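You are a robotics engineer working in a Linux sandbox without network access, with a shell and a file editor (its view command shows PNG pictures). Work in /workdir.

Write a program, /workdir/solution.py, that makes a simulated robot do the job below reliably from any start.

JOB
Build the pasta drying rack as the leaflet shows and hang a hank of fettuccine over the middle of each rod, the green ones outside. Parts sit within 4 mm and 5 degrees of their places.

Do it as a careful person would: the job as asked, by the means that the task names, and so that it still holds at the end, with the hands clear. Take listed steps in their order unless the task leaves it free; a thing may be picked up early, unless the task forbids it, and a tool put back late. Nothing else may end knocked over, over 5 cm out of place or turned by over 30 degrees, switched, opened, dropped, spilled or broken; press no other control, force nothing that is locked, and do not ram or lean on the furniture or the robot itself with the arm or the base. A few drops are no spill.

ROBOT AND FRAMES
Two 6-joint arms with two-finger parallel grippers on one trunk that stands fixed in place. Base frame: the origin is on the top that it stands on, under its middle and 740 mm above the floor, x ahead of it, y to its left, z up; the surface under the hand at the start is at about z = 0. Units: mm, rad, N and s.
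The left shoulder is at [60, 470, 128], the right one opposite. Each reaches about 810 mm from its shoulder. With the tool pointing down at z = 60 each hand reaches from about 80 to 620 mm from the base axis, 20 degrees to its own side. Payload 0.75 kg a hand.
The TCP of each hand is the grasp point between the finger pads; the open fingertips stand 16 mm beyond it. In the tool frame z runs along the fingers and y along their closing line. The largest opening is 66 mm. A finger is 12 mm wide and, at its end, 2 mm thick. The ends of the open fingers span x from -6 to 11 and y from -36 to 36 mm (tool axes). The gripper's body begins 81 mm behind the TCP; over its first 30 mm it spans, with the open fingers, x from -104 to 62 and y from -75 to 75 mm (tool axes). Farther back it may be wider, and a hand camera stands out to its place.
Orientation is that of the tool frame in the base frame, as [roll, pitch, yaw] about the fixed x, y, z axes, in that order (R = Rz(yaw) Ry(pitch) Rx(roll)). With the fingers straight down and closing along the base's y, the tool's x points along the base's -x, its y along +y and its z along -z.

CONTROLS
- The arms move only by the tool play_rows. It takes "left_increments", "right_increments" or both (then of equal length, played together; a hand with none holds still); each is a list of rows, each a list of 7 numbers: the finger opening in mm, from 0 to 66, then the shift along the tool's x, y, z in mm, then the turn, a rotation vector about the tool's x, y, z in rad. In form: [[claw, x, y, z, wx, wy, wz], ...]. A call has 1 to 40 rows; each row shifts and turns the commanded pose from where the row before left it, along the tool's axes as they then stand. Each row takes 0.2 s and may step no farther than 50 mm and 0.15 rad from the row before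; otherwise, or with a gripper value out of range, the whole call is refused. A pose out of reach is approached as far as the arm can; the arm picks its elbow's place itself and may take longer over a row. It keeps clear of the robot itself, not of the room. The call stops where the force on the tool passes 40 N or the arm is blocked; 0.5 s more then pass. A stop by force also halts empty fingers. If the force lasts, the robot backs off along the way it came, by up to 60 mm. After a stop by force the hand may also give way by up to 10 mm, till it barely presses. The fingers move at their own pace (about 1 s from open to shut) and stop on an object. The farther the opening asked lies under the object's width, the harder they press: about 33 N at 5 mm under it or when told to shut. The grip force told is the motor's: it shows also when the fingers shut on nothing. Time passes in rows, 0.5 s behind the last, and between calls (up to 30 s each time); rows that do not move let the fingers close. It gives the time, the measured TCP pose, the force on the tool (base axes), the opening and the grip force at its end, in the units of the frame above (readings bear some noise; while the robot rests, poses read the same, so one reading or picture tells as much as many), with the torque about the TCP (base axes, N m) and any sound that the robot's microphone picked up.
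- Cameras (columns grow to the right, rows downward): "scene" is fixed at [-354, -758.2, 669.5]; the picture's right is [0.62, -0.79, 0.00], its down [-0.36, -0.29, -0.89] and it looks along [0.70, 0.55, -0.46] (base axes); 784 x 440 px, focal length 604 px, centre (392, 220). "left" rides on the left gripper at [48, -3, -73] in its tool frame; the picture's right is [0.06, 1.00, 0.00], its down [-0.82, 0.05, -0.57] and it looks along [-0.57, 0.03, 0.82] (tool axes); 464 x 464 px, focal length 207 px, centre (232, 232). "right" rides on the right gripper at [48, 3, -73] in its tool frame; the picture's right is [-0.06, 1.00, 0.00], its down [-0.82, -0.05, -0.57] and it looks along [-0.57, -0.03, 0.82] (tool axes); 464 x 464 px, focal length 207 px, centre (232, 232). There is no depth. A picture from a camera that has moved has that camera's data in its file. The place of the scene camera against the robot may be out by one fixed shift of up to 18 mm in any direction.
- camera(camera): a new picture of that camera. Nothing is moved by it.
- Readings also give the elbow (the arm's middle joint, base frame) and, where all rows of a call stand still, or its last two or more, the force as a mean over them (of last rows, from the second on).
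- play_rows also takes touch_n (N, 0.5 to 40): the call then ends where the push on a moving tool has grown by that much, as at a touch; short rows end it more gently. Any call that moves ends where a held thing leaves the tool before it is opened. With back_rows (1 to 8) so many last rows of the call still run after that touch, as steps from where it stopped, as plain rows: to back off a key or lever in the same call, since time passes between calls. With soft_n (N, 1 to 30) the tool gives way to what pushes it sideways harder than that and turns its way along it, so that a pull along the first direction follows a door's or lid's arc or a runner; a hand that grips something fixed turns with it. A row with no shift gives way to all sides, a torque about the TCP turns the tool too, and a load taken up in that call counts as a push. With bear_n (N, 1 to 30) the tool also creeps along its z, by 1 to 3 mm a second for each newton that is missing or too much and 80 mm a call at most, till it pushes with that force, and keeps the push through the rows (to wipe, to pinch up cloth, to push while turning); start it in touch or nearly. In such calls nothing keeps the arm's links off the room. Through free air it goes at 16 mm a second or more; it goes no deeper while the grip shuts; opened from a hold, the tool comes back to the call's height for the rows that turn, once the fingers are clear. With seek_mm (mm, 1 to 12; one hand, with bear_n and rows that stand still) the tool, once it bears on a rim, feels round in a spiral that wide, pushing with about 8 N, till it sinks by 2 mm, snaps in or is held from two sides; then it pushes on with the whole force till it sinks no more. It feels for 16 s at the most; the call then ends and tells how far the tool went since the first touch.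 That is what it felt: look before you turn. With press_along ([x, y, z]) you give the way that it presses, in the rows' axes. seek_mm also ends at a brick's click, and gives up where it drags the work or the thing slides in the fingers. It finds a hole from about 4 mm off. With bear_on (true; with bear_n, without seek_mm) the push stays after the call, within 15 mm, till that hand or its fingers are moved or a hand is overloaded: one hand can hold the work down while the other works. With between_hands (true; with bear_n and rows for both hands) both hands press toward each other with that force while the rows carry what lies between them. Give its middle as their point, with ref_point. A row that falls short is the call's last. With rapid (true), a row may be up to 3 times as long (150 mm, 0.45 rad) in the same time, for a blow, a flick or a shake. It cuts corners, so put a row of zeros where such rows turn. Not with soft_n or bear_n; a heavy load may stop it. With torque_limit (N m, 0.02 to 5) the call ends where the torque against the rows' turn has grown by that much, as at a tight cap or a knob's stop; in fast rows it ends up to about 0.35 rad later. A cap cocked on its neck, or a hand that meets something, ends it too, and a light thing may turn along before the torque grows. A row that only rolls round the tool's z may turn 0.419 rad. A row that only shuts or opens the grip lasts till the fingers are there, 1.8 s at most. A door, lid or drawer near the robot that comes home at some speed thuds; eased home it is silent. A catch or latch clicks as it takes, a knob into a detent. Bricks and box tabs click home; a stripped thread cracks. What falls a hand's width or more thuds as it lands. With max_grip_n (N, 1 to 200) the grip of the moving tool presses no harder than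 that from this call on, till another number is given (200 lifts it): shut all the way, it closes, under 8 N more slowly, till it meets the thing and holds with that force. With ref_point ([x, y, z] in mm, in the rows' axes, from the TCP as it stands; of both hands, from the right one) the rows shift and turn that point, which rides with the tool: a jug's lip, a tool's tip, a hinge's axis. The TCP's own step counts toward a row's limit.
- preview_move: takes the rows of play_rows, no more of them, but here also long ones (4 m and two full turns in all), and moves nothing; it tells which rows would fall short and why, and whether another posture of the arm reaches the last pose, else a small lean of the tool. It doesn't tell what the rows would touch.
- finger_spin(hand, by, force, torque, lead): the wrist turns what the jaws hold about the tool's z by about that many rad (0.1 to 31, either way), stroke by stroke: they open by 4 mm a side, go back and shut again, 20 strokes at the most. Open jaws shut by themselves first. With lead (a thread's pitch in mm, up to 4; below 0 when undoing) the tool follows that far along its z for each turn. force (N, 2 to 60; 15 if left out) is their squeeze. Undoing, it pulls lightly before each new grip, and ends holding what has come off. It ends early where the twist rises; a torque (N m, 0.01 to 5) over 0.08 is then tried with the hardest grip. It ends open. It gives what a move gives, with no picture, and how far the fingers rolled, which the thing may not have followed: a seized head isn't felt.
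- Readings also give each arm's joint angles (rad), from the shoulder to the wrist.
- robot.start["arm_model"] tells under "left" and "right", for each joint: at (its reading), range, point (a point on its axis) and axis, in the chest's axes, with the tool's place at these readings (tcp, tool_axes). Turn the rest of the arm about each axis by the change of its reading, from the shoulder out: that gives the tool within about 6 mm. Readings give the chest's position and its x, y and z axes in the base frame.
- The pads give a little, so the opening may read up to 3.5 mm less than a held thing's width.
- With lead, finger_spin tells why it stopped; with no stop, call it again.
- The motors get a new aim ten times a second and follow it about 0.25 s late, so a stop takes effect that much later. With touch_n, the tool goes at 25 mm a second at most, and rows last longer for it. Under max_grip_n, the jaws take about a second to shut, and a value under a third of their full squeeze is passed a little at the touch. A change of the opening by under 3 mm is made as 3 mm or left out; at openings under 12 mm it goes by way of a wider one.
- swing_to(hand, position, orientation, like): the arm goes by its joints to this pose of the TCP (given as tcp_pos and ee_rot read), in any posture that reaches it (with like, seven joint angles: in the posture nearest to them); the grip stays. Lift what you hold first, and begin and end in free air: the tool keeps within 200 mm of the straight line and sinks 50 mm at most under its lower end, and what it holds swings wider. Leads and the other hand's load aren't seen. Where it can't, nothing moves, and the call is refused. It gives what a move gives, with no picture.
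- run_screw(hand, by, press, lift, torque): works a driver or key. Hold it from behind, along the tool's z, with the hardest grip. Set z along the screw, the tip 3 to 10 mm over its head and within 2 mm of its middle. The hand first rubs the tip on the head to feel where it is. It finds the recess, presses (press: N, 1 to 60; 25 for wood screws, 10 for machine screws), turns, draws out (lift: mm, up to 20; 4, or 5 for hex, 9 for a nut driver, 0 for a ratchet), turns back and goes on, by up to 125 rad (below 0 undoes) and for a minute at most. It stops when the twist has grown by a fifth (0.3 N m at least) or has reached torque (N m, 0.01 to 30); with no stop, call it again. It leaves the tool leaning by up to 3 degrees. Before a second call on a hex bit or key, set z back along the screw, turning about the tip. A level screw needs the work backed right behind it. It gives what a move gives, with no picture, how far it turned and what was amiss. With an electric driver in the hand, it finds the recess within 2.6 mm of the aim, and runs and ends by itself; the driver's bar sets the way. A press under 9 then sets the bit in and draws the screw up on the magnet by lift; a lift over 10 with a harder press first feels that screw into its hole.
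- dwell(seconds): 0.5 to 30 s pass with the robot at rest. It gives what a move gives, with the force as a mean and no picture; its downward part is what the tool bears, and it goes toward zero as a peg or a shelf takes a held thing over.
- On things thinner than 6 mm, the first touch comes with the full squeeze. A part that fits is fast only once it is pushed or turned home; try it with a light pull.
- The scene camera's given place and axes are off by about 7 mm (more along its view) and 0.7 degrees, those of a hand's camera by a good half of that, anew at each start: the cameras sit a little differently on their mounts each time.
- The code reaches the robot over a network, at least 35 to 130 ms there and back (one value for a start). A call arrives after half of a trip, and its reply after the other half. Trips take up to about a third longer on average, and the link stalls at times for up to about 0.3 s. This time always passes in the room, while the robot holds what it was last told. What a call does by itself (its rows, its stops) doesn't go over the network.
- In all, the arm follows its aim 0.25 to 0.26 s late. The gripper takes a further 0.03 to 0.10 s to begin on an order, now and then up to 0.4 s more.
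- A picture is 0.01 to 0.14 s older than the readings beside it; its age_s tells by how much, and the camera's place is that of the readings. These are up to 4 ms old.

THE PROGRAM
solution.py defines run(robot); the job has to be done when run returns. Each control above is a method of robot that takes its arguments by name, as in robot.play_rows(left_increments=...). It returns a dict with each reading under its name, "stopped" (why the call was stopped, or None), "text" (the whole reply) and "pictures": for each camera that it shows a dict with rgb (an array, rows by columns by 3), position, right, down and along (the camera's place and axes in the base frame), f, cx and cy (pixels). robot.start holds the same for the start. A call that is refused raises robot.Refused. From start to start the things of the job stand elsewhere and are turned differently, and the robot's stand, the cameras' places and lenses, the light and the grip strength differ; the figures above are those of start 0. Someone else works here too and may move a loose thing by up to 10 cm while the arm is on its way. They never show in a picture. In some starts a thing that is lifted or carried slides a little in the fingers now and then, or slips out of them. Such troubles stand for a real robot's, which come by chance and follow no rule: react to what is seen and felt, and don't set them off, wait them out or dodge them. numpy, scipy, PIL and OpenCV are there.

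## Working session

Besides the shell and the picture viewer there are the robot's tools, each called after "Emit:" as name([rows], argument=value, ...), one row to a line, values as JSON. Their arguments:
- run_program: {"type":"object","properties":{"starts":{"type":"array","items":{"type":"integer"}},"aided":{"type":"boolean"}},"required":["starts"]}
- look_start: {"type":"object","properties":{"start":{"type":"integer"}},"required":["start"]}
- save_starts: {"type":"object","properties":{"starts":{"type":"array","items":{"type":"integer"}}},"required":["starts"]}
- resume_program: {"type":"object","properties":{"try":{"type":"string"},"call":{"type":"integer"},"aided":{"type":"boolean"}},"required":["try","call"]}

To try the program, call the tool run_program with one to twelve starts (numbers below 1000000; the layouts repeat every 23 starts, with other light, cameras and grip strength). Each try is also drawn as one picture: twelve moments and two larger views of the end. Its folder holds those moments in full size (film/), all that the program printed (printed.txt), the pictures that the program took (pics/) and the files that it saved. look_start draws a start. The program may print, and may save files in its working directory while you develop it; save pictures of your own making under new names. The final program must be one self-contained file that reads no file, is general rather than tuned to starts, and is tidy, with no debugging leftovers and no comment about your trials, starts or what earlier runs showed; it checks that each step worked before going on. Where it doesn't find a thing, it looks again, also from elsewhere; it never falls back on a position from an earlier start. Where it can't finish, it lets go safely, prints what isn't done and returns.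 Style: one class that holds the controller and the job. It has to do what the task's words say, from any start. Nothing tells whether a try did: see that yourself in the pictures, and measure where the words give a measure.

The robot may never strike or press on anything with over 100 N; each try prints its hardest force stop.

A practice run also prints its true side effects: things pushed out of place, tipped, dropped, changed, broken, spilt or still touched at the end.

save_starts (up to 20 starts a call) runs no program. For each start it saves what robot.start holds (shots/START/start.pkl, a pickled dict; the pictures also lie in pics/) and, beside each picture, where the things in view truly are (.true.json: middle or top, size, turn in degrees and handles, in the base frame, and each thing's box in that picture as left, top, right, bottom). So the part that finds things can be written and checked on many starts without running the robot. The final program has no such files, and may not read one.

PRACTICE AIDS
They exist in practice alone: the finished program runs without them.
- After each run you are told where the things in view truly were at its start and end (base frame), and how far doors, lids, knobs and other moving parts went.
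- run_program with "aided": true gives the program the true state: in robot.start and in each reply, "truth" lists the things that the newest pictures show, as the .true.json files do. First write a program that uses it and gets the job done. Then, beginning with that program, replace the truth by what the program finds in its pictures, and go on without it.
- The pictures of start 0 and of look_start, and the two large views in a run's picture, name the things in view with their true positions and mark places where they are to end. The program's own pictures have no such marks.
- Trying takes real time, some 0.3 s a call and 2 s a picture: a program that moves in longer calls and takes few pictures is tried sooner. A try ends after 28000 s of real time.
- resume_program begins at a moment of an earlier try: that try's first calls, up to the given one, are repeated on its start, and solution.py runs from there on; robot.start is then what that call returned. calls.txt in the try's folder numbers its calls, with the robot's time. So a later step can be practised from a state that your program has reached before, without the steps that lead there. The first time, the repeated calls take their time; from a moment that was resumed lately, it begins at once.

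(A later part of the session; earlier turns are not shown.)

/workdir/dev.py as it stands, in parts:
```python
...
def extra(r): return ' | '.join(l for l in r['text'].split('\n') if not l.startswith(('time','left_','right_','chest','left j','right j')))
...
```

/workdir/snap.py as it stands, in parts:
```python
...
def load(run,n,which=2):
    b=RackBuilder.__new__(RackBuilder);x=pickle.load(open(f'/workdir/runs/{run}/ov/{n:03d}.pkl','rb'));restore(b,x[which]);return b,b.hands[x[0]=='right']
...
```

Emit:
run_program(starts=[412,413,414,415,416,417,418,419,420,421,422,423])

```text
start 412: the program ran to its end; ended at 631 s after 408 calls; force stops 0; side effects: none; picture: runs/047_start412/film.png
truly, at the start (base frame, mm): drying rack base middle [309.0, -86.0, 12.0], turned -1.0 degrees; rack post middle [420.0, 270.0, 101.0], turned -91.0 degrees; notched arm middle [334.0, -229.0, 17.0], turned -95.0 degrees; rack post middle [418.0, 175.0, 101.0], turned -91.0 degrees; notched arm middle [329.0, -289.0, 17.0], turned -95.0 degrees; drying rod middle [233.0, 253.0, 22.0], turned -91.0 degrees; spinach fettuccine hank middle [233.0, -370.0, 59.0], turned -95.0 degrees; drying rod middle [276.0, 253.0, 22.0], turned -91.0 degrees; egg fettuccine hank middle [292.0, -375.0, 59.0], turned -95.0 degrees; drying rod middle [319.0, 252.0, 22.0], turned -91.0 degrees; egg fettuccine hank middle [412.0, -384.0, 59.0], turned -95.0 degrees; drying rod middle [362.0, 251.0, 22.0], turned -91.0 degrees; spinach fettuccine hank middle [352.0, -379.0, 59.0], turned -95.0 degrees; pasta tray middle [327.0, -317.0, 12.0], turned -95.0 degrees; rod tray middle [328.0, 251.0, 11.0], turned -91.0 degrees; leaflet middle [610.0, -380.0, 133.0], turned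 -90.0 degrees
truly, at the end (base frame, mm): drying rack base middle [309.0, -86.0, 12.0], turned -1.0 degrees; rack post middle [404.0, -88.0, 101.0], turned -91.0 degrees; notched arm middle [214.0, -84.0, 182.0], turned -1.0 degrees; rack post middle [214.0, -85.0, 101.0], turned -91.0 degrees; notched arm middle [404.0, -88.0, 182.0], turned -1.0 degrees; drying rod middle [307.0, -117.0, 189.0], turned 179.0 degrees; spinach fettuccine hank middle [306.0, -166.0, 143.0], turned 179.0 degrees; drying rod middle [311.0, -7.0, 189.0], turned -1.0 degrees; egg fettuccine hank middle [310.0, -57.0, 143.0], turned 179.0 degrees; drying rod middle [310.0, -57.0, 189.0], turned 179.0 degrees; egg fettuccine hank middle [309.0, -117.0, 143.0], turned 179.0 degrees; drying rod middle [306.0, -166.0, 189.0], turned -1.0 degrees; spinach fettuccine hank middle [311.0, -8.0, 143.0], turned 179.0 degrees; pasta tray middle [327.0, -317.0, 12.0], turned -95.0 degrees; rod tray middle [328.0, 251.0, 11.0], turned -91.0 degrees; leaflet middle [610.0, -380.0, 133.0], turned -90.0 degrees
400 adjust green hank
The rack is built and the pasta hangs on it.

start 413: the program ran to its end; ended at 664 s after 402 calls; force stops 0; side effects: none; picture: runs/047_start413/film.png
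truly, at the start (base frame, mm): drying rack base middle [249.0, -69.0, 12.0], turned -13.0 degrees; rack post middle [429.0, 271.0, 101.0], turned -88.0 degrees; notched arm middle [336.0, -261.0, 17.0], turned -95.0 degrees; rack post middle [433.0, 176.0, 101.0], turned -88.0 degrees; notched arm middle [331.0, -321.0, 17.0], turned -95.0 degrees; drying rod middle [243.0, 244.0, 22.0], turned -88.0 degrees; spinach fettuccine hank middle [233.0, -400.0, 59.0], turned -95.0 degrees; drying rod middle [286.0, 245.0, 22.0], turned -88.0 degrees; egg fettuccine hank middle [293.0, -405.0, 59.0], turned -95.0 degrees; drying rod middle [329.0, 247.0, 22.0], turned -88.0 degrees; egg fettuccine hank middle [412.0, -416.0, 59.0], turned -95.0 degrees; drying rod middle [372.0, 249.0, 22.0], turned -88.0 degrees; spinach fettuccine hank middle [353.0, -411.0, 59.0], turned -95.0 degrees; rod tray middle [338.0, 248.0, 11.0], turned -88.0 degrees; pasta tray middle [328.0, -348.0, 12.0], turned -95.0 degrees; leaflet middle [612.0, -373.0, 133.0], turned -91.0 degrees
truly, at the end (base frame, mm): drying rack base middle [249.0, -69.0, 12.0], turned -13.0 degrees; rack post middle [341.0, -91.0, 101.0], turned -103.0 degrees; notched arm middle [157.0, -47.0, 182.0], turned -13.0 degrees; rack post middle [157.0, -47.0, 101.0], turned -103.0 degrees; notched arm middle [341.0, -91.0, 182.0], turned -13.0 degrees; drying rod middle [231.0, -147.0, 189.0], turned 167.0 degrees; spinach fettuccine hank middle [268.0, 8.0, 143.0], turned -13.0 degrees; drying rod middle [242.0, -99.0, 189.0], turned -13.0 degrees; egg fettuccine hank middle [241.0, -98.0, 143.0], turned 167.0 degrees; drying rod middle [255.0, -39.0, 189.0], turned 167.0 degrees; egg fettuccine hank middle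 [257.0, -39.0, 143.0], turned -13.0 degrees; drying rod middle [268.0, 8.0, 189.0], turned -13.0 degrees; spinach fettuccine hank middle [231.0, -147.0, 143.0], turned 167.0 degrees; pasta tray middle [328.0, -348.0, 12.0], turned -95.0 degrees; rod tray middle [338.0, 248.0, 11.0], turned -88.0 degrees; leaflet middle [612.0, -373.0, 133.0], turned -91.0 degrees
The rack is built and the pasta hangs on it.

start 414: the program ran to its end; ended at 809 s after 513 calls; force stops 0; side effects: none; picture: runs/047_start414/film.png
truly, at the start (base frame, mm): drying rack base middle [363.0, -72.0, 12.0], turned 164.0 degrees; rack post middle [425.0, 217.0, 101.0], turned -91.0 degrees; notched arm middle [333.0, -289.0, 17.0], turned -95.0 degrees; rack post middle [424.0, 122.0, 101.0], turned -91.0 degrees; notched arm middle [327.0, -349.0, 17.0], turned -95.0 degrees; drying rod middle [238.0, 199.0, 22.0], turned -91.0 degrees; spinach fettuccine hank middle [229.0, -428.0, 59.0], turned -95.0 degrees; drying rod middle [281.0, 198.0, 22.0], turned -91.0 degrees; egg fettuccine hank middle [289.0, -434.0, 59.0], turned -95.0 degrees; drying rod middle [324.0, 198.0, 22.0], turned -91.0 degrees; egg fettuccine hank middle [408.0, -445.0, 59.0], turned -95.0 degrees; drying rod middle [367.0, 197.0, 22.0], turned -91.0 degrees; spinach fettuccine hank middle [349.0, -439.0, 59.0], turned -95.0 degrees; pasta tray middle [324.0, -377.0, 12.0], turned -95.0 degrees; rod tray middle [333.0, 198.0, 11.0], turned -91.0 degrees; leaflet middle [616.0, -462.0, 133.0], turned -89.0 degrees
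truly, at the end (base frame, mm): drying rack base middle [362.0, -73.0, 12.0], turned 163.0 degrees; rack post middle [272.0, -46.0, 101.0], turned -107.0 degrees; notched arm middle [272.0, -46.0, 182.0], turned 163.0 degrees; rack post middle [454.0, -101.0, 101.0], turned 163.0 degrees; notched arm middle [453.0, -101.0, 182.0], turned -17.0 degrees; drying rod middle [353.0, -102.0, 189.0], turned 163.0 degrees; spinach fettuccine hank middle [386.0, 4.0, 143.0], turned -17.0 degrees; drying rod middle [386.0, 4.0, 189.0], turned -17.0 degrees; egg fettuccine hank middle [372.0, -44.0, 143.0], turned 163.0 degrees; drying rod middle [338.0, -149.0, 189.0], turned 163.0 degrees; egg fettuccine hank middle [354.0, -103.0, 143.0], turned -17.0 degrees; drying rod middle [372.0, -44.0, 189.0], turned 163.0 degrees; spinach fettuccine hank middle [338.0, -149.0, 143.0], turned 163.0 degrees; pasta tray middle [324.0, -377.0, 12.0], turned -95.0 degrees; leaflet middle [616.0, -462.0, 133.0], turned -89.0 degrees; rod tray middle [332.0, 198.0, 11.0], turned -91.0 degrees
4 Trouble: the left arm was stopped: out of reach
  !! 7 play_rows stopped in row 14 (left hand): the arm was blocked; the commanded pose is now the measured one []
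7 Trouble: the left arm was stopped: stopped in row 14 (left hand): the arm was blocked; the commanded pose is now the measured one
10 Trouble: the left arm was stopped: out of reach
132 find rod
The rack is built and the pasta hangs on it.

start 415: the program ran to its end; ended at 873 s after 535 calls; force stops 0; side effects: none; picture: runs/047_start415/film.png
truly, at the start (base frame, mm): drying rack base middle [291.0, -3.0, 12.0], turned 173.0 degrees; rack post middle [417.0, 265.0, 101.0], turned -90.0 degrees; notched arm middle [323.0, -228.0, 17.0], turned -88.0 degrees; rack post middle [417.0, 170.0, 101.0], turned -90.0 degrees; notched arm middle [325.0, -288.0, 17.0], turned -88.0 degrees; drying rod middle [212.0, 241.0, 20.0], turned -101.0 degrees; spinach fettuccine hank middle [238.0, -379.0, 59.0], turned -88.0 degrees; drying rod middle [273.0, 245.0, 22.0], turned -90.0 degrees; egg fettuccine hank middle [298.0, -377.0, 59.0], turned -88.0 degrees; drying rod middle [316.0, 245.0, 22.0], turned -90.0 degrees; egg fettuccine hank middle [418.0, -373.0, 59.0], turned -88.0 degrees; drying rod middle [359.0, 245.0, 22.0], turned -90.0 degrees; spinach fettuccine hank middle [358.0, -375.0, 59.0], turned -88.0 degrees; pasta tray middle [326.0, -316.0, 12.0], turned -88.0 degrees; leaflet middle [612.0, -410.0, 133.0], turned -92.0 degrees; rod tray middle [325.0, 245.0, 11.0], turned -90.0 degrees
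truly, at the end (base frame, mm): drying rack base middle [291.0, -3.0, 12.0], turned 172.0 degrees; rack post middle [385.0, -16.0, 101.0], turned -97.0 degrees; notched arm middle [197.0, 9.0, 182.0], turned 173.0 degrees; rack post middle [197.0, 9.0, 101.0], turned 172.0 degrees; notched arm middle [385.0, -16.0, 182.0], turned -7.0 degrees; drying rod middle [297.0, 26.0, 189.0], turned -7.0 degrees; spinach fettuccine hank middle [280.0, -82.0, 143.0], turned -8.0 degrees; drying rod middle [300.0, 77.0, 189.0], turned -8.0 degrees; egg fettuccine hank middle [287.0, -33.0, 143.0], turned -8.0 degrees; drying rod middle [287.0, -33.0, 189.0], turned 172.0 degrees; egg fettuccine hank middle [295.0, 27.0, 143.0], turned 173.0 degrees; drying rod middle [280.0, -82.0, 189.0], turned -8.0 degrees; spinach fettuccine hank middle [301.0, 76.0, 143.0], turned -8.0 degrees; pasta tray middle [326.0, -316.0, 12.0], turned -88.0 degrees; rod tray middle [324.0, 245.0, 11.0], turned -90.0 degrees; leaflet middle [612.0, -410.0, 133.0], turned -92.0 degrees
35 find rod
92 Trouble: the post is not seen as it was in the fingers
415 adjust green hank
478 adjust green hank
505 adjust green hank
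The rack is built and the pasta hangs on it.

start 416: the program ran to its end; ended at 680 s after 421 calls; force stops 0; side effects: none; picture: runs/047_start416/film.png
truly, at the start (base frame, mm): drying rack base middle [395.0, -65.0, 12.0], turned -86.0 degrees; rack post middle [417.0, 265.0, 101.0], turned -90.0 degrees; notched arm middle [325.0, -247.0, 17.0], turned -90.0 degrees; rack post middle [417.0, 170.0, 101.0], turned -90.0 degrees; notched arm middle [325.0, -307.0, 17.0], turned -90.0 degrees; drying rod middle [230.0, 245.0, 22.0], turned -90.0 degrees; spinach fettuccine hank middle [235.0, -395.0, 59.0], turned -90.0 degrees; drying rod middle [273.0, 245.0, 22.0], turned -90.0 degrees; egg fettuccine hank middle [295.0, -395.0, 59.0], turned -90.0 degrees; drying rod middle [316.0, 245.0, 22.0], turned -90.0 degrees; egg fettuccine hank middle [415.0, -395.0, 59.0], turned -90.0 degrees; drying rod middle [359.0, 245.0, 22.0], turned -90.0 degrees; spinach fettuccine hank middle [355.0, -395.0, 59.0], turned -90.0 degrees; pasta tray middle [325.0, -335.0, 12.0], turned -90.0 degrees; leaflet middle [610.0, -380.0, 133.0], turned -90.0 degrees; rod tray middle [325.0, 245.0, 11.0], turned -90.0 degrees
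truly, at the end (base frame, mm): drying rack base middle [395.0, -65.0, 12.0], turned -86.0 degrees; rack post middle [401.0, -160.0, 101.0], turned -86.0 degrees; notched arm middle [401.0, -160.0, 182.0], turned 94.0 degrees; rack post middle [389.0, 30.0, 101.0], turned -86.0 degrees; notched arm middle [388.0, 30.0, 182.0], turned 94.0 degrees; drying rod middle [364.0, -68.0, 189.0], turned 94.0 degrees; spinach fettuccine hank middle [314.0, -71.0, 143.0], turned 94.0 degrees; drying rod middle [424.0, -61.0, 189.0], turned 94.0 degrees; egg fettuccine hank middle [424.0, -61.0, 143.0], turned -86.0 degrees; drying rod middle [474.0, -59.0, 189.0], turned 94.0 degrees; egg fettuccine hank middle [364.0, -68.0, 143.0], turned -86.0 degrees; drying rod middle [314.0, -70.0, 189.0], turned 94.0 degrees; spinach fettuccine hank middle [474.0, -60.0, 143.0], turned -86.0 degrees; pasta tray middle [325.0, -335.0, 12.0], turned -90.0 degrees; rod tray middle [325.0, 245.0, 11.0], turned -90.0 degrees; leaflet middle [610.0, -380.0, 133.0], turned -90.0 degrees
The rack is built and the pasta hangs on it.

start 417: the program ran to its end; ended at 807 s after 497 calls; force stops 0; side effects: none; picture: runs/047_start417/film.png
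truly, at the start (base frame, mm): drying rack base middle [290.0, -84.0, 12.0], turned 155.0 degrees; rack post middle [417.0, 215.0, 101.0], turned -90.0 degrees; notched arm middle [326.0, -297.0, 17.0], turned -92.0 degrees; rack post middle [417.0, 120.0, 101.0], turned -90.0 degrees; notched arm middle [324.0, -357.0, 17.0], turned -92.0 degrees; drying rod middle [230.0, 195.0, 22.0], turned -90.0 degrees; spinach fettuccine hank middle [231.0, -442.0, 59.0], turned -93.0 degrees; drying rod middle [273.0, 195.0, 22.0], turned -90.0 degrees; egg fettuccine hank middle [291.0, -444.0, 59.0], turned -92.0 degrees; drying rod middle [316.0, 195.0, 22.0], turned -90.0 degrees; egg fettuccine hank middle [411.0, -448.0, 59.0], turned -92.0 degrees; drying rod middle [359.0, 195.0, 22.0], turned -90.0 degrees; spinach fettuccine hank middle [351.0, -446.0, 59.0], turned -92.0 degrees; rod tray middle [325.0, 195.0, 11.0], turned -90.0 degrees; pasta tray middle [323.0, -385.0, 12.0], turned -92.0 degrees; leaflet middle [610.0, -430.0, 133.0], turned -90.0 degrees
truly, at the end (base frame, mm): drying rack base middle [290.0, -85.0, 12.0], turned 155.0 degrees; rack post middle [204.0, -44.0, 101.0], turned -115.0 degrees; notched arm middle [204.0, -44.0, 182.0], turned 155.0 degrees; rack post middle [376.0, -126.0, 101.0], turned 155.0 degrees; notched arm middle [376.0, -125.0, 182.0], turned -25.0 degrees; drying rod middle [305.0, -58.0, 189.0], turned -25.0 degrees; spinach fettuccine hank middle [325.0, -13.0, 143.0], turned 155.0 degrees; drying rod middle [325.0, -13.0, 189.0], turned -25.0 degrees; egg fettuccine hank middle [277.0, -112.0, 143.0], turned 155.0 degrees; drying rod middle [277.0, -112.0, 189.0], turned 155.0 degrees; egg fettuccine hank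 middle [303.0, -57.0, 143.0], turned 155.0 degrees; drying rod middle [256.0, -157.0, 189.0], turned 155.0 degrees; spinach fettuccine hank middle [256.0, -157.0, 143.0], turned 155.0 degrees; pasta tray middle [323.0, -385.0, 12.0], turned -92.0 degrees; leaflet middle [610.0, -430.0, 133.0], turned -90.0 degrees; rod tray middle [325.0, 195.0, 11.0], turned -90.0 degrees
186 redo
287 adjust rod
430 setdown green hank
446 setdown green hank
The rack is built and the pasta hangs on it.

start 418: the program ran to its end; ended at 801 s after 477 calls; force stops 0; side effects: none; picture: runs/047_start418/film.png
truly, at the start (base frame, mm): drying rack base middle [253.0, -48.0, 12.0], turned 75.0 degrees; rack post middle [417.0, 265.0, 101.0], turned -90.0 degrees; notched arm middle [325.0, -247.0, 17.0], turned -90.0 degrees; rack post middle [417.0, 170.0, 101.0], turned -90.0 degrees; notched arm middle [325.0, -307.0, 17.0], turned -90.0 degrees; drying rod middle [230.0, 245.0, 22.0], turned -90.0 degrees; spinach fettuccine hank middle [235.0, -395.0, 59.0], turned -90.0 degrees; drying rod middle [273.0, 245.0, 22.0], turned -90.0 degrees; egg fettuccine hank middle [295.0, -395.0, 59.0], turned -90.0 degrees; drying rod middle [316.0, 245.0, 22.0], turned -90.0 degrees; egg fettuccine hank middle [495.0, -415.0, 38.0], turned 90.0 degrees; drying rod middle [359.0, 245.0, 22.0], turned -90.0 degrees; spinach fettuccine hank middle [355.0, -395.0, 59.0], turned -90.0 degrees; rod tray middle [325.0, 245.0, 11.0], turned -90.0 degrees; pasta tray middle [325.0, -335.0, 12.0], turned -90.0 degrees
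truly, at the end (base frame, mm): drying rack base middle [253.0, -48.0, 12.0], turned 76.0 degrees; rack post middle [229.0, -140.0, 101.0], turned -105.0 degrees; notched arm middle [229.0, -140.0, 182.0], turned 75.0 degrees; rack post middle [277.0, 44.0, 101.0], turned -105.0 degrees; notched arm middle [277.0, 44.0, 182.0], turned 75.0 degrees; drying rod middle [176.0, -27.0, 189.0], turned 75.0 degrees; spinach fettuccine hank middle [330.0, -68.0, 143.0], turned 75.0 degrees; drying rod middle [330.0, -68.0, 189.0], turned -105.0 degrees; egg fettuccine hank middle [281.0, -56.0, 143.0], turned 76.0 degrees; drying rod middle [281.0, -55.0, 189.0], turned 76.0 degrees; egg fettuccine hank middle [223.0, -41.0, 143.0], turned -104.0 degrees; drying rod middle [224.0, -40.0, 189.0], turned 75.0 degrees; spinach fettuccine hank middle [176.0, -27.0, 143.0], turned -105.0 degrees; pasta tray middle [325.0, -335.0, 12.0], turned -90.0 degrees; rod tray middle [325.0, 245.0, 11.0], turned -90.0 degrees; leaflet middle [612.0, -333.0, 133.0], turned -88.0 degrees
33 find yellow hank
232 Trouble: the left arm was stopped: out of reach
287 adjust rod
323 setdown yellow hank
The rack is built and the pasta hangs on it.

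start 419: the program ran to its end; ended at 682 s after 439 calls; force stops 0; side effects: none; picture: runs/047_start419/film.png
truly, at the start (base frame, mm): drying rack base middle [306.0, -7.0, 12.0], turned 10.0 degrees; rack post middle [417.0, 265.0, 101.0], turned -90.0 degrees; notched arm middle [323.0, -232.0, 17.0], turned -87.0 degrees; rack post middle [417.0, 170.0, 101.0], turned -90.0 degrees; notched arm middle [326.0, -292.0, 17.0], turned -87.0 degrees; drying rod middle [230.0, 245.0, 22.0], turned -90.0 degrees; spinach fettuccine hank middle [240.0, -384.0, 59.0], turned -87.0 degrees; drying rod middle [273.0, 245.0, 22.0], turned -90.0 degrees; egg fettuccine hank middle [300.0, -381.0, 59.0], turned -87.0 degrees; drying rod middle [316.0, 245.0, 22.0], turned -90.0 degrees; egg fettuccine hank middle [420.0, -375.0, 59.0], turned -87.0 degrees; drying rod middle [359.0, 245.0, 22.0], turned -90.0 degrees; spinach fettuccine hank middle [360.0, -378.0, 59.0], turned -87.0 degrees; pasta tray middle [327.0, -320.0, 12.0], turned -87.0 degrees; rod tray middle [325.0, 245.0, 11.0], turned -90.0 degrees; leaflet middle [610.0, -383.0, 133.0], turned -88.0 degrees
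truly, at the end (base frame, mm): drying rack base middle [306.0, -7.0, 12.0], turned 10.0 degrees; rack post middle [400.0, 9.0, 101.0], turned -80.0 degrees; notched arm middle [213.0, -23.0, 182.0], turned -171.0 degrees; rack post middle [213.0, -23.0, 101.0], turned -80.0 degrees; notched arm middle [400.0, 9.0, 182.0], turned 10.0 degrees; drying rod middle [301.0, 23.0, 189.0], turned -170.0 degrees; spinach fettuccine hank middle [320.0, -85.0, 143.0], turned 10.0 degrees; drying rod middle [310.0, -37.0, 189.0], turned 10.0 degrees; egg fettuccine hank middle [310.0, -37.0, 143.0], turned -170.0 degrees; drying rod middle [293.0, 72.0, 189.0], turned -170.0 degrees; egg fettuccine hank middle [302.0, 23.0, 143.0], turned 10.0 degrees; drying rod middle [317.0, -86.0, 189.0], turned -170.0 degrees; spinach fettuccine hank middle [293.0, 72.0, 143.0], turned 10.0 degrees; pasta tray middle [327.0, -320.0, 12.0], turned -87.0 degrees; rod tray middle [325.0, 245.0, 11.0], turned -90.0 degrees; leaflet middle [610.0, -383.0, 133.0], turned -88.0 degrees
The rack is built and the pasta hangs on it.

start 420: the program ran to its end; ended at 789 s after 457 calls; force stops 0; side effects: none; picture: runs/047_start420/film.png
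truly, at the start (base frame, mm): drying rack base middle [247.0, -60.0, 12.0], turned -169.0 degrees; rack post middle [417.0, 265.0, 101.0], turned -90.0 degrees; notched arm middle [325.0, -247.0, 17.0], turned -92.0 degrees; rack post middle [417.0, 170.0, 101.0], turned -90.0 degrees; notched arm middle [322.0, -327.0, 17.0], turned 80.0 degrees; drying rod middle [230.0, 245.0, 22.0], turned -90.0 degrees; spinach fettuccine hank middle [229.0, -391.0, 59.0], turned -92.0 degrees; drying rod middle [273.0, 245.0, 22.0], turned -90.0 degrees; egg fettuccine hank middle [288.0, -394.0, 59.0], turned -92.0 degrees; drying rod middle [316.0, 245.0, 22.0], turned -90.0 degrees; egg fettuccine hank middle [490.0, -405.0, 35.0], turned -92.0 degrees; drying rod middle [359.0, 245.0, 22.0], turned -90.0 degrees; spinach fettuccine hank middle [348.0, -396.0, 59.0], turned -92.0 degrees; pasta tray middle [321.0, -335.0, 12.0], turned -92.0 degrees; rod tray middle [325.0, 245.0, 11.0], turned -90.0 degrees; leaflet middle [614.0, -326.0, 133.0], turned -91.0 degrees
truly, at the end (base frame, mm): drying rack base middle [247.0, -58.0, 12.0], turned -169.0 degrees; rack post middle [340.0, -41.0, 101.0], turned -79.0 degrees; notched arm middle [154.0, -76.0, 182.0], turned -169.0 degrees; rack post middle [154.0, -76.0, 101.0], turned -79.0 degrees; notched arm middle [340.0, -41.0, 182.0], turned -169.0 degrees; drying rod middle [254.0, -88.0, 189.0], turned 11.0 degrees; spinach fettuccine hank middle [263.0, -137.0, 143.0], turned 10.0 degrees; drying rod middle [234.0, 21.0, 189.0], turned 11.0 degrees; egg fettuccine hank middle [241.0, -29.0, 143.0], turned -169.0 degrees; drying rod middle [242.0, -28.0, 189.0], turned -169.0 degrees; egg fettuccine hank middle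 [254.0, -88.0, 143.0], turned -169.0 degrees; drying rod middle [262.0, -137.0, 189.0], turned 10.0 degrees; spinach fettuccine hank middle [234.0, 21.0, 143.0], turned 11.0 degrees; pasta tray middle [321.0, -335.0, 12.0], turned -92.0 degrees; rod tray middle [325.0, 245.0, 11.0], turned -90.0 degrees; leaflet middle [615.0, -326.0, 133.0], turned -91.0 degrees
33 find yellow hank
272 setdown yellow hank
427 adjust rod
The rack is built and the pasta hangs on it.

start 421: the program ran to its end; ended at 729 s after 453 calls; force stops 0; side effects: none; picture: runs/047_start421/film.png
truly, at the start (base frame, mm): drying rack base middle [325.0, -141.0, 12.0], turned 13.0 degrees; rack post middle [417.0, 165.0, 101.0], turned -90.0 degrees; notched arm middle [343.0, -318.0, 17.0], turned -101.0 degrees; rack post middle [417.0, 70.0, 101.0], turned -90.0 degrees; notched arm middle [331.0, -377.0, 17.0], turned -101.0 degrees; drying rod middle [230.0, 145.0, 22.0], turned -90.0 degrees; spinach fettuccine hank middle [227.0, -447.0, 59.0], turned -101.0 degrees; drying rod middle [273.0, 145.0, 22.0], turned -90.0 degrees; egg fettuccine hank middle [285.0, -458.0, 59.0], turned -101.0 degrees; drying rod middle [316.0, 145.0, 22.0], turned -90.0 degrees; egg fettuccine hank middle [403.0, -480.0, 59.0], turned -101.0 degrees; drying rod middle [359.0, 145.0, 22.0], turned -90.0 degrees; spinach fettuccine hank middle [344.0, -469.0, 59.0], turned -101.0 degrees; pasta tray middle [326.0, -404.0, 12.0], turned -101.0 degrees; leaflet middle [615.0, -471.0, 133.0], turned -92.0 degrees; rod tray middle [325.0, 145.0, 11.0], turned -90.0 degrees
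truly, at the end (base frame, mm): drying rack base middle [325.0, -141.0, 12.0], turned 13.0 degrees; rack post middle [418.0, -120.0, 101.0], turned -78.0 degrees; notched arm middle [418.0, -120.0, 182.0], turned -168.0 degrees; rack post middle [233.0, -162.0, 101.0], turned -77.0 degrees; notched arm middle [233.0, -162.0, 182.0], turned 13.0 degrees; drying rod middle [341.0, -220.0, 189.0], turned -167.0 degrees; spinach fettuccine hank middle [342.0, -220.0, 143.0], turned 13.0 degrees; drying rod middle [310.0, -62.0, 189.0], turned 13.0 degrees; egg fettuccine hank middle [319.0, -112.0, 143.0], turned -168.0 degrees; drying rod middle [321.0, -111.0, 189.0], turned 12.0 degrees; egg fettuccine hank middle [332.0, -170.0, 143.0], turned 13.0 degrees; drying rod middle [333.0, -170.0, 189.0], turned 13.0 degrees; spinach fettuccine hank middle [310.0, -63.0, 143.0], turned -167.0 degrees; pasta tray middle [326.0, -404.0, 12.0], turned -101.0 degrees; leaflet middle [615.0, -471.0, 133.0], turned -92.0 degrees; rod tray middle [325.0, 145.0, 11.0], turned -90.0 degrees
The rack is built and the pasta hangs on it.

start 422: the program ran to its end; ended at 680 s after 405 calls; force stops 0; side effects: none; picture: runs/047_start422/film.png
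truly, at the start (base frame, mm): drying rack base middle [301.0, -181.0, 12.0], turned 169.0 degrees; rack post middle [417.0, 165.0, 101.0], turned -90.0 degrees; notched arm middle [325.0, -347.0, 17.0], turned -90.0 degrees; rack post middle [417.0, 70.0, 101.0], turned -90.0 degrees; notched arm middle [325.0, -407.0, 17.0], turned -90.0 degrees; drying rod middle [230.0, 145.0, 22.0], turned -90.0 degrees; spinach fettuccine hank middle [235.0, -495.0, 59.0], turned -90.0 degrees; drying rod middle [273.0, 145.0, 22.0], turned -90.0 degrees; egg fettuccine hank middle [295.0, -495.0, 59.0], turned -90.0 degrees; drying rod middle [316.0, 145.0, 22.0], turned -90.0 degrees; egg fettuccine hank middle [415.0, -495.0, 59.0], turned -90.0 degrees; drying rod middle [359.0, 145.0, 22.0], turned -90.0 degrees; spinach fettuccine hank middle [355.0, -495.0, 59.0], turned -90.0 degrees; pasta tray middle [325.0, -435.0, 12.0], turned -90.0 degrees; rod tray middle [325.0, 145.0, 11.0], turned -90.0 degrees; leaflet middle [610.0, -480.0, 133.0], turned -90.0 degrees
truly, at the end (base frame, mm): drying rack base middle [301.0, -181.0, 12.0], turned 169.0 degrees; rack post middle [208.0, -163.0, 101.0], turned -101.0 degrees; notched arm middle [395.0, -199.0, 182.0], turned -11.0 degrees; rack post middle [394.0, -200.0, 101.0], turned 169.0 degrees; notched arm middle [208.0, -163.0, 182.0], turned -11.0 degrees; drying rod middle [297.0, -212.0, 189.0], turned 169.0 degrees; spinach fettuccine hank middle [317.0, -102.0, 143.0], turned 169.0 degrees; drying rod middle [285.0, -260.0, 189.0], turned 169.0 degrees; egg fettuccine hank middle [296.0, -211.0, 143.0], turned -11.0 degrees; drying rod middle [305.0, -151.0, 189.0], turned 169.0 degrees; egg fettuccine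 hank middle [307.0, -151.0, 143.0], turned -11.0 degrees; drying rod middle [315.0, -102.0, 189.0], turned 169.0 degrees; spinach fettuccine hank middle [285.0, -260.0, 143.0], turned 169.0 degrees; pasta tray middle [325.0, -435.0, 12.0], turned -90.0 degrees; leaflet middle [610.0, -480.0, 133.0], turned -90.0 degrees; rod tray middle [325.0, 146.0, 11.0], turned -90.0 degrees
The rack is built and the pasta hangs on it.

start 423: the program ran to its end; ended at 833 s after 501 calls; force stops 0; side effects: none; picture: runs/047_start423/film.png
truly, at the start (base frame, mm): drying rack base middle [371.0, -29.0, 12.0], turned 156.0 degrees; rack post middle [417.0, 265.0, 101.0], turned -90.0 degrees; notched arm middle [325.0, -247.0, 17.0], turned -90.0 degrees; rack post middle [417.0, 170.0, 101.0], turned -90.0 degrees; notched arm middle [369.0, -186.0, 13.0], turned 95.0 degrees; drying rod middle [230.0, 245.0, 22.0], turned -90.0 degrees; spinach fettuccine hank middle [235.0, -395.0, 59.0], turned -90.0 degrees; drying rod middle [273.0, 245.0, 22.0], turned -90.0 degrees; egg fettuccine hank middle [295.0, -395.0, 59.0], turned -90.0 degrees; drying rod middle [316.0, 245.0, 22.0], turned -90.0 degrees; egg fettuccine hank middle [415.0, -395.0, 59.0], turned -90.0 degrees; drying rod middle [359.0, 245.0, 22.0], turned -90.0 degrees; spinach fettuccine hank middle [355.0, -395.0, 59.0], turned -90.0 degrees; rod tray middle [325.0, 245.0, 11.0], turned -90.0 degrees; pasta tray middle [325.0, -335.0, 12.0], turned -90.0 degrees; leaflet middle [610.0, -380.0, 133.0], turned -90.0 degrees
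truly, at the end (base frame, mm): drying rack base middle [371.0, -29.0, 12.0], turned 156.0 degrees; rack post middle [458.0, -67.0, 101.0], turned -24.0 degrees; notched arm middle [458.0, -67.0, 182.0], turned -24.0 degrees; rack post middle [284.0, 10.0, 101.0], turned -114.0 degrees; notched arm middle [284.0, 10.0, 182.0], turned -24.0 degrees; drying rod middle [383.0, -1.0, 189.0], turned 156.0 degrees; spinach fettuccine hank middle [403.0, 44.0, 143.0], turned 156.0 degrees; drying rod middle [338.0, -101.0, 189.0], turned -24.0 degrees; egg fettuccine hank middle [360.0, -58.0, 143.0], turned 156.0 degrees; drying rod middle [359.0, -57.0, 189.0], turned 156.0 degrees; egg fettuccine hank middle [383.0, -1.0, 143.0], turned 156.0 degrees; drying rod middle [403.0, 44.0, 189.0], turned -24.0 degrees; spinach fettuccine hank middle [337.0, -101.0, 143.0], turned -24.0 degrees; pasta tray middle [325.0, -335.0, 12.0], turned -90.0 degrees; rod tray middle [324.0, 245.0, 11.0], turned -90.0 degrees; leaflet middle [610.0, -380.0, 133.0], turned -90.0 degrees
35 find bar
  !! 118 play_rows stopped in row 8 (right hand): the held thing left the tool; the commanded pose is now the measured one []
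118 Trouble: the right arm was stopped: stopped in row 8 (right hand): the held thing left the tool; the commanded pose is now the measured one
122 find bar
318 adjust rod
The rack is built and the pasta hangs on it.
```

```bash
cd /workdir && python3 jd.py <<'E'
412 309 -86 -1|404 -88 214 -85|214 -84 404 -88|307 -117 311 -7 310 -57 306 -166|310 -57 309 -117|306 -166 311 -8
413 249 -69 -13|341 -91 157 -47|157 -47 341 -91|231 -147 242 -99 255 -39 268 8|241 -98 257 -39|268 8 231 -147
414 362 -73 163|272 -46 454 -101|272 -46 453 -101|353 -102 386 4 338 -149 372 -44|372 -44 354 -103|386 4 338 -149
415 291 -3 172|385 -16 197 9|197 9 385 -16|297 26 300 77 287 -33 280 -82|287 -33 295 27|280 -82 301 76
416 395 -65 -86|401 -160 389 30|401 -160 388 30|364 -68 424 -61 474 -59 314 -70|424 -61 364 -68|314 -71 474 -60
417 290 -85 155|204 -44 376 -126|204 -44 376 -125|305 -58 325 -13 277 -112 256 -157|277 -112 303 -57|325 -13 256 -157
418 253 -48 76|229 -140 277 44|229 -140 277 44|176 -27 330 -68 281 -55 224 -40|281 -56 223 -41|330 -68 176 -27
419 306 -7 10|400 9 213 -23|213 -23 400 9|301 23 310 -37 293 72 317 -86|310 -37 302 23|320 -85 293 72
420 247 -58 -169|340 -41 154 -76|154 -76 340 -41|254 -88 234 21 242 -28 262 -137|241 -29 254 -88|263 -137 234 21
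421 325 -141 13|418 -120 233 -162|418 -120 233 -162|341 -220 310 -62 321 -111 333 -170|319 -112 332 -170|342 -220 310 -63
422 301 -181 169|208 -163 394 -200|395 -199 208 -163|297 -212 285 -260 305 -151 315 -102|296 -211 307 -151|317 -102 285 -260
423 371 -29 156|458 -67 284 10|458 -67 284 10|383 -1 338 -101 359 -57 403 44|360 -58 383 -1|403 44 337 -101
E
cat > t.py <<'E'
from dev import *
for run,a,z in (('047_start414',1,14),('047_start418',229,236)):
    log,_=pickle.load(open(f'runs/{run}/dev.pkl','rb'))
    for n,name,k,r in log[a-1:z]:
        if name=='play_rows':
            side='left' if 'left_increments' in k else 'right'
            print(n,side,len(k[side+'_increments']),r[side+'_tcp_pos'],r[side+'_joint angles'],r[side+'_ft_force'],r['time'],extra(r)[:420])
        else: print(n,name)
E
python3 t.py; sed -n 1,75p src/b_arm.py
```

```text
412 post 0.3 0.7 | bar 0.3 0.3 | rod 1.8 1.2 1.1 1.6 | yellow 1.1 1.1 | green 1.6 2.1 | hank-rod 0.0 2.0 0.0 1.0 | max 2.1
413 post 0.8 0.8 | bar 0.8 0.8 | rod 0.1 0.8 1.1 1.4 | yellow 1.3 1.5 | green 1.4 0.1 | hank-rod 1.4 2.0 0.0 0.0 | max 2.0
414 post 1.1 1.2 | bar 1.1 0.3 | rod 0.4 0.8 0.8 1.3 | yellow 1.3 1.5 | green 0.8 0.8 | hank-rod 0.0 1.4 0.0 0.0 | max 1.5
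415 post 0.2 1.2 | bar 1.2 0.2 | rod 2.0 2.3 0.3 0.3 | yellow 0.3 0.3 | green 0.3 1.2 | hank-rod 0.0 2.2 0.0 1.4 | max 2.3
416 post 0.7 0.7 | bar 0.7 0.4 | rod 1.4 2.1 0.9 1.3 | yellow 2.1 1.4 | green 1.3 1.0 | hank-rod 0.0 0.0 1.0 1.0 | max 2.1
417 post 0.9 0.9 | bar 0.9 0.2 | rod 2.3 1.3 0.4 0.5 | yellow 0.4 0.9 | green 1.3 0.5 | hank-rod 0.0 2.2 0.0 0.0 | max 2.3
418 post 1.0 1.0 | bar 1.0 1.0 | rod 1.8 0.9 1.1 0.8 | yellow 1.3 0.9 | green 0.9 1.8 | hank-rod 1.0 1.4 0.0 0.0 | max 1.8
419 post 0.7 0.7 | bar 0.7 0.7 | rod 0.5 1.3 0.9 2.9 | yellow 1.3 1.3 | green 0.8 0.9 | hank-rod 0.0 1.0 3.2 0.0 | max 3.2
420 post 1.2 0.3 | bar 0.3 1.2 | rod 1.4 2.3 0.9 0.5 | yellow 0.5 1.4 | green 0.9 2.3 | hank-rod 1.4 0.0 1.0 0.0 | max 2.3
421 post 0.6 0.7 | bar 0.6 0.7 | rod 2.3 3.2 2.9 1.3 | yellow 0.8 0.3 | green 1.4 3.0 | hank-rod 2.2 1.0 1.0 1.0 | max 3.2
422 post 0.3 0.9 | bar 0.8 0.3 | rod 2.3 0.9 1.8 1.3 | yellow 0.9 0.6 | green 0.9 0.9 | hank-rod 1.4 2.0 2.0 0.0 | max 2.3
423 post 0.7 0.4 | bar 0.7 0.4 | rod 0.6 1.2 0.6 0.5 | yellow 2.0 0.6 | green 0.5 1.8 | hank-rod 1.4 0.0 0.0 1.0 | max 2.0
1 camera
2 camera
3 right 8 [312.7, -405.9, 342.9] [0.248, -0.546, 0.0, 1.749, 0.002, 1.496, -0.002] [3.9, 1.4, 6.9] 2.9 
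4 left 16 [353.5, 30.4, 199.3] [0.983, 0.918, 0.0, 0.183, 0.0, 2.107, 0.977] [0.6, -1.5, -5.3] 3.7 left hand out of reach, approached as far as the arm can: row 1 (row 1: the arm is stretched; short by 4.0 mm and 0.0 rad)
5 camera
6 camera
7 left 14 [475.1, 276.2, 383.3] [0.281, 0.649, 0.0, 0.021, 0.461, 2.217, -0.644] [-6.2, 2.3, -8.7] 8.3 stops so far: 1 | stopped in row 14 (left hand): the arm was blocked; the commanded pose is now the measured one
8 camera
9 camera
10 left 13 [455.7, 266.1, 403.2] [0.326, 0.548, 0.0, 0.134, 0.417, 2.182, -0.527] [-0.8, 0.1, -6.9] 10.1 left hand out of reach, approached as far as the arm can: row 3 (row 3: joint 5 at its end (1 is at the shoulder); short by 5.0 mm and 0.035 rad) | stops so far: 1
11 camera
12 camera
13 left 12 [285.4, 349.8, 292.3] [0.365, -0.475, 0.0, 1.836, 0.161, 1.555, -0.67] [2.4, -0.5, -0.6] 13.7 stops so far: 1
14 camera
229 left 1 [276.8, -57.3, 202.3] [1.192, 0.497, 0.0, 0.995, -0.035, 1.262, -0.728] [6.1, -12.9, 2.3] 437.3 
230 left 7 [267.7, -41.9, 250.1] [1.201, 0.443, 0.0, 0.923, -0.042, 1.382, -0.73] [1.3, -2.0, -5.0] 439.4 
231 camera
232 left 25 [128.8, 357.8, 66.1] [1.007, 0.059, 0.0, 2.347, 0.009, 1.56, -0.318] [-0.1, -0.1, 2.0] 447.5 left hand out of reach, approached as far as the arm can: row 19 (row 19: the arm would meet the robot's body; short by 7.0 mm and 0.035 rad)
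233 left 7 [128.9, 361.5, 115.5] [1.005, -0.073, 0.0, 2.295, -0.002, 1.754, -0.325] [0.4, -0.5, -3.9] 449.5 
234 right 7 [313.9, -405.5, 395.5] [0.239, -0.496, 0.0, 1.536, 0.012, 1.613, -0.075] [-3.5, -0.6, -8.2] 451.6 
235 left 19 [275.2, 291.1, 60.9] [0.185, -0.131, 0.0, 2.573, 1.11, 0.866, -2.251] [2.1, 0.1, 4.5] 456.8 
236 camera


# ---------------------------------------------------------------- the arms

UPPER_ARM = np.array([59.55, 0, 300])
FOREARM, HAND = 300.0, 199.72
JOINT_AXES = (Z, Y, Y, Z, Y, Z)
JOINT_TURNS = (rot_z, rot_y, rot_y, rot_z, rot_y, rot_z)
LINKS = (0 * Z, UPPER_ARM, 0 * Z, FOREARM * Z, 0 * Z, HAND * Z)
JOINT_LOW = np.array([-1.29, -1.5, 0.45, -2.9, 0.3, -2.9])
JOINT_HIGH = np.array([1.29, 1.17, 2.85, 2.9, 2.0, 2.9])


def chain(shoulder, q):
    """The tool's pose, the joints' axes and places, and the links' orientations."""
    R, p = np.eye(3), shoulder
    axes, places, links = [], [], []
    for turn, axis, angle, link in zip(JOINT_TURNS, JOINT_AXES, q, LINKS):
        axes.append(R @ axis)
        places.append(p)
        R = R @ turn(angle)
        p = p + R @ link
        links.append(R)
    return pose(R, p), np.array(axes), np.array(places), links


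def forward(shoulder, q):
    return chain(shoulder, q)[0]


def joint_twists(shoulder, q):
    _, axes, places, _ = chain(shoulder, q)
    return np.vstack([np.cross(places, axes).T, axes.T])


def tool_twists(shoulder, q):
    return adjoint(inverse(forward(shoulder, q))) @ joint_twists(shoulder, q)


def gravity_torques(shoulder, q):
    """Roughly the torque (N m) that the arm's own weight puts on each joint."""
    T, axes, places, _ = chain(shoulder, q)
    weights = ((2, 8.0, (places[1] + places[2]) / 2), (4, 9.0, (places[2] + places[4]) / 2),
               (6, 8.0, (places[4] + T[:3, 3]) / 2))
    return sum((np.arange(6) < joints) * -force * np.cross(axes, at - places)[:, 2]
               for joints, force, at in weights) / 1000


def solve(shoulder, T, overrun=0.0):
    """Joint angles (elbow up, wrist bent down) for a tool pose, or None if out of reach.
    A joint that would pass its end by less than `overrun` stays at that end."""
    wrist = T[:3, 3] - HAND * T[:3, 2] - shoulder
    upper, lean = norm(UPPER_ARM), np.arctan2(UPPER_ARM[0], UPPER_ARM[2])
    cosine = (wrist @ wrist - upper ** 2 - FOREARM ** 2) / (2 * upper * FOREARM)
    if abs(cosine) > 1:
        return None
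    bend, waist = np.arccos(cosine), np.arctan2(wrist[1], wrist[0])
    lift = (np.arctan2(norm(wrist[:2]), wrist[2]) - lean
            - np.arctan2(FOREARM * np.sin(bend), upper + FOREARM * cosine))
    W = (rot_z(waist) @ rot_y(lift + bend + lean)).T @ T[:3, :3]
    q = np.array([waist, lift, bend + lean, np.arctan2(W[1, 2], W[0, 2]),
                  np.arccos(np.clip(W[2, 2], -1, 1)), np.arctan2(W[2, 1], -W[2, 0])])
    within = np.clip(q, JOINT_LOW, JOINT_HIGH)
    return within if np.abs(q - within).max() <= overrun else None


def strain(q):
    """Zero in an easy posture; grows near full stretch, a straight wrist and the joints' ends."""
    room = np.minimum(q - JOINT_LOW, JOINT_HIGH - q) / [0.1, 0.2, 0.45, 0.5, 0.55, 0.4]
    return np.square(np.maximum(1 - room, 0)).sum()


def beads(a, b, radius, end_radius=None):
    """Balls (x, y, z, radius) strung from a to b."""
    a, b = np.r_[a, radius], np.r_[b, end_radius or radius]
```

View /workdir/runs/047_start414/film.png

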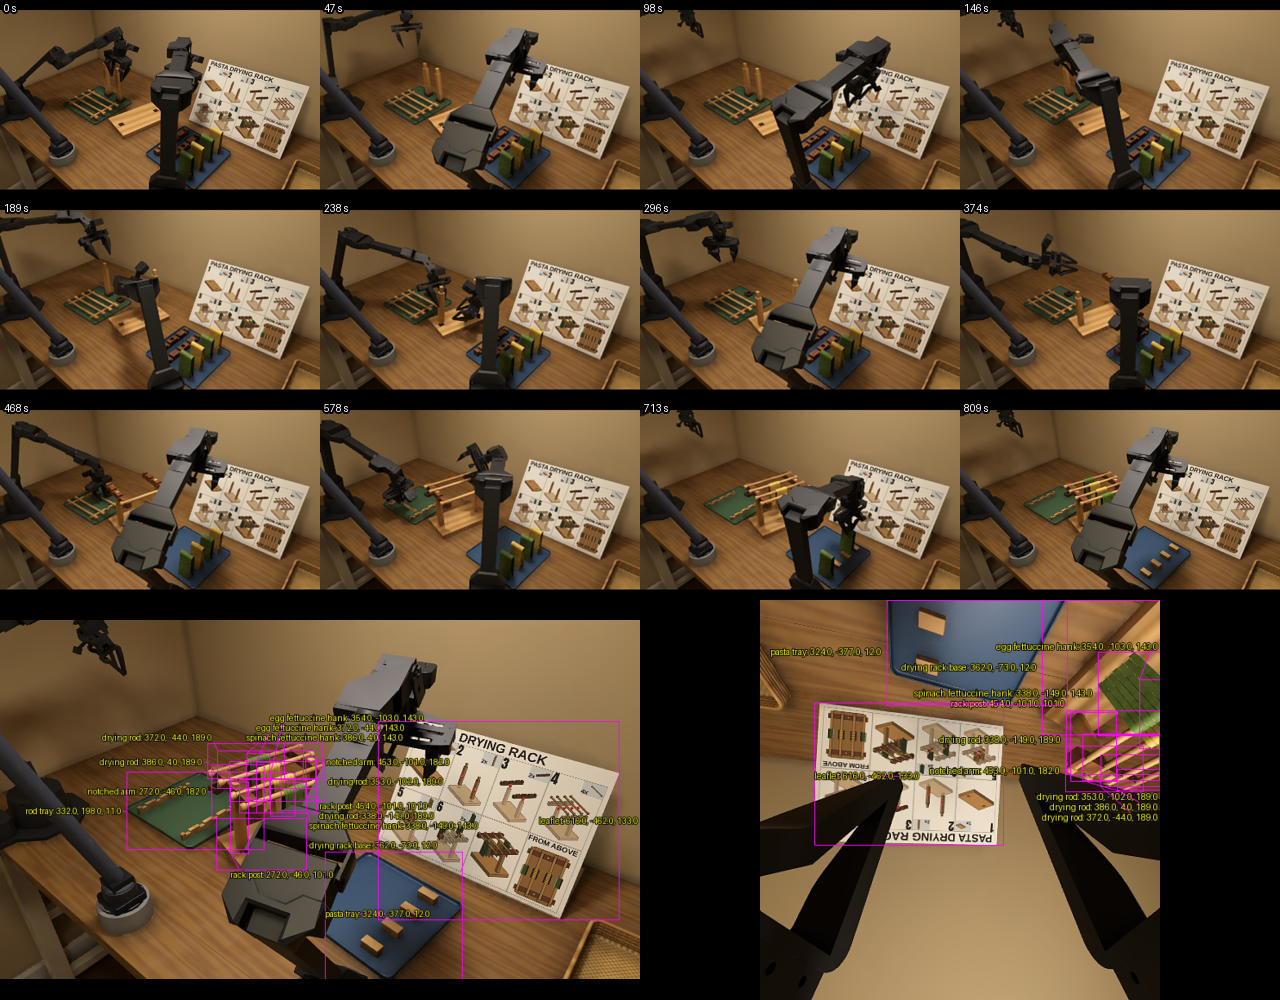

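```bash
cd /workdir && cat > t.py <<'E'
from dev import *
import glob
D={}
for f in glob.glob('runs/0[234]*/dev.pkl'):
    try: log=pickle.load(open(f,'rb'))[0]
    except Exception: continue
    s=int(f.split('start')[1].split('/')[0])
    if len(log)>2 and log[0][0]==1 and log[2][1]=='play_rows' and 'right_increments' in log[2][2]: D[s]=(log[2][3]['left_joint angles'],log[2][3]['left_tcp_pos'],None)
for f in glob.glob('shots/*/start.pkl'):
    r=pickle.load(open(f,'rb'));D[int(f.split('/')[1])]=(r['left_joint angles'],r['left_tcp_pos'],r['right_joint angles'])
print(len(D))
for s,(q,p,r) in sorted(D.items(),key=lambda x:x[1][0][3])[:14]: print(s,s%23,q,p,r)
print(np.array([r for q,p,r in D.values() if r is not None]).min(0),np.array([r for q,p,r in D.values() if r is not None]).max(0))
print(np.array([q for q,p,r in D.values()]).min(0),np.array([q for q,p,r in D.values()]).max(0))
r=pickle.load(open('shots/0/start.pkl','rb'));print(r['arm_model']['left']['range'],r['arm_model']['left']['axis'],r['arm_model']['right']['axis'])
E
python3 t.py; grep -l swing_to *.py | head; sed -n 75,130p src/b_arm.py
```

```text
141
414 0 [0.983, 0.909, 0.0, 0.19, 0.0, 2.103, 0.977] [353.6, 30.3, 201.7] None
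118 3 [0.983, 0.84, 0.0, 0.225, 0.0, 2.089, 0.976] [350.7, 35.0, 230.0] None
335 13 [1.094, 0.731, 0.0, 0.271, 0.003, 2.152, 1.089] [286.4, 29.8, 272.9] None
18 18 [0.983, 0.817, 0.0, 0.283, 0.0, 2.059, 0.976] [350.8, 34.9, 226.7] [0.244, -0.063, 0.0, 1.452, 0.0, 1.765, 0.241]
42 19 [1.117, 0.794, 0.0, 0.325, 0.002, 2.04, 1.112] [289.0, 0.3, 227.0] None
26 3 [1.117, 0.771, 0.0, 0.356, 0.0, 2.028, 1.11] [288.0, 2.6, 230.1] None
202 18 [1.117, 0.775, 0.0, 0.37, 0.002, 2.016, 1.112] [288.3, 0.9, 224.5] None
45 22 [1.098, 0.689, 0.0, 0.393, 0.002, 2.066, 1.094] [287.1, 24.3, 262.3] None
207 0 [0.979, 0.764, 0.0, 0.405, 0.002, 1.997, 0.974] [351.1, 36.9, 220.9] None
25 2 [0.979, 0.757, 0.0, 0.408, 0.002, 1.997, 0.974] [350.5, 37.3, 223.5] None
241 11 [0.977, 0.752, 0.0, 0.415, 0.002, 1.993, 0.972] [350.8, 38.3, 224.5] None
243 13 [0.977, 0.75, 0.0, 0.419, 0.002, 1.991, 0.972] [350.8, 38.3, 224.2] None
418 4 [1.093, 0.661, 0.0, 0.421, 0.0, 2.073, 1.087] [287.4, 32.5, 269.2] None
29 6 [0.977, 0.744, 0.0, 0.428, 0.002, 1.991, 0.972] [350.2, 39.6, 225.7] None
[ 0.23 -0.35  0.    1.24 -0.    1.57  0.22] [1.04 0.12 0.   1.73 0.   1.99 1.04]
[-0.   -0.07  0.    0.19 -0.    1.49 -0.  ] [1.12 0.91 0.   1.73 0.01 2.15 1.11]
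[[-3.05433, 3.05433], [-1.81514, 1.22173], [0.0, 0.0], [0.03491, 3.10669], [-3.05433, 3.05433], [-1.8326, 2.19911], [-3.05433, 3.05433]] [[0.0, 0.0, -1.0], [0.8897, 0.4566, 0.0], [0.0, 0.0, 0.0], [0.8897, 0.4566, 0.0], [-0.4415, 0.8604, -0.2546], [0.8898, 0.4564, -0.0009], [0.0084, -0.0145, 0.9999]] [[0.0, 0.0, 1.0], [-0.6104, 0.7921, 0.0], [0.0, 0.0, 0.0], [-0.6104, 0.7921, 0.0], [0.7905, 0.6092, 0.0636], [-0.6104, 0.7921, 0.0002], [-0.0118, -0.0088, -0.9999]]
    a, b = np.r_[a, radius], np.r_[b, end_radius or radius]
    return np.linspace(a, b, int(norm(b[:3] - a[:3]) / (0.55 * (a[3] + b[3]))) + 2)


def finger_balls():
    rows = []
    for z, x0, x1, gap, radius in ((14.7, -3.5, 5, 0, 1.3), (11, -4, 5, 0.4, 1.8), (6, -5, 5, 0.9, 2.7),
                                   (0, -6, 5, 1.5, 3.8), (-8, -7.5, 6, 2.3, 5.4), (-18, -9, 7.5, 3.3, 7.4),
                                   (-31, -11, 11, 4.6, 10), (-47, -15, 17, 6, 12), (-66, -10, 11, 7, 12)):
        rows.append(beads((x0, gap + radius, z), (x1, gap + radius, z), radius))
    return np.vstack(rows)


FINGER_BALLS = finger_balls()
BODY_BALLS = np.vstack([beads((x, -63, -90), (x, 63, -90), 13) for x in (-5, 8)]
                       + [beads((25, 0, -86), (51, 0, -83), 8, 13)]
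                       + [beads((-40, y, -122), (-86, y, -120), 21) for y in (-8, 8)]
                       + [beads((0, y, -125), (0, y, -200), 30) for y in (-8, 8)])
TRUNK_BALLS = beads((0, 0, 10), (-25, 0, 170), 62, 45)


def gripper_balls(opening):
    finger = FINGER_BALLS + [0, opening / 2, 0, 0]
    return np.vstack([finger, finger * [1, -1, 1, 1], BODY_BALLS])


def moved(T, balls):
    return np.c_[apply(T, balls[:, :3]), balls[:, 3]]


def link_balls(shoulder, q):
    _, _, places, links = chain(shoulder, q)
    knee = shoulder + links[1][:, 2] * UPPER_ARM[2]
    return np.vstack([beads(shoulder, knee, 38), beads(knee, places[2], 48), beads(places[2], places[4], 40)])


def foot_balls(shoulder):
    plate = [[*(shoulder[:2] + at), 0, 25] for at in circle(85.0, sides=20)]
    return np.vstack([beads(shoulder * [1, 1, 0.2], shoulder, 68, 60), plate])


def part_balls(shape):
    """Small balls all over a shape's boxes, for the clearance of a carried part."""
    grids = [np.meshgrid(*[np.linspace(lo + 1, hi - 1, int((hi - lo) / 11) + 2) for lo, hi in b.T])
             for b in shape.boxes]
    points = np.vstack([np.stack(grid, -1).reshape(-1, 3) for grid in grids])
    points = points[np.unique(np.rint(points / 7), axis=0, return_index=True)[1]]
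    return np.c_[points, np.ones(len(points))]


def gap_between(balls, others):
    d = np.square(balls[:, :3]).sum(1)[:, None] + np.square(others[:, :3]).sum(1) - 2 * balls[:, :3] @ others[:, :3].T
    return (np.sqrt(np.maximum(d, 0)) - balls[:, 3:] - others[:, 3]).min()


def gap_to_solids(balls, solids, far=60.0):
```

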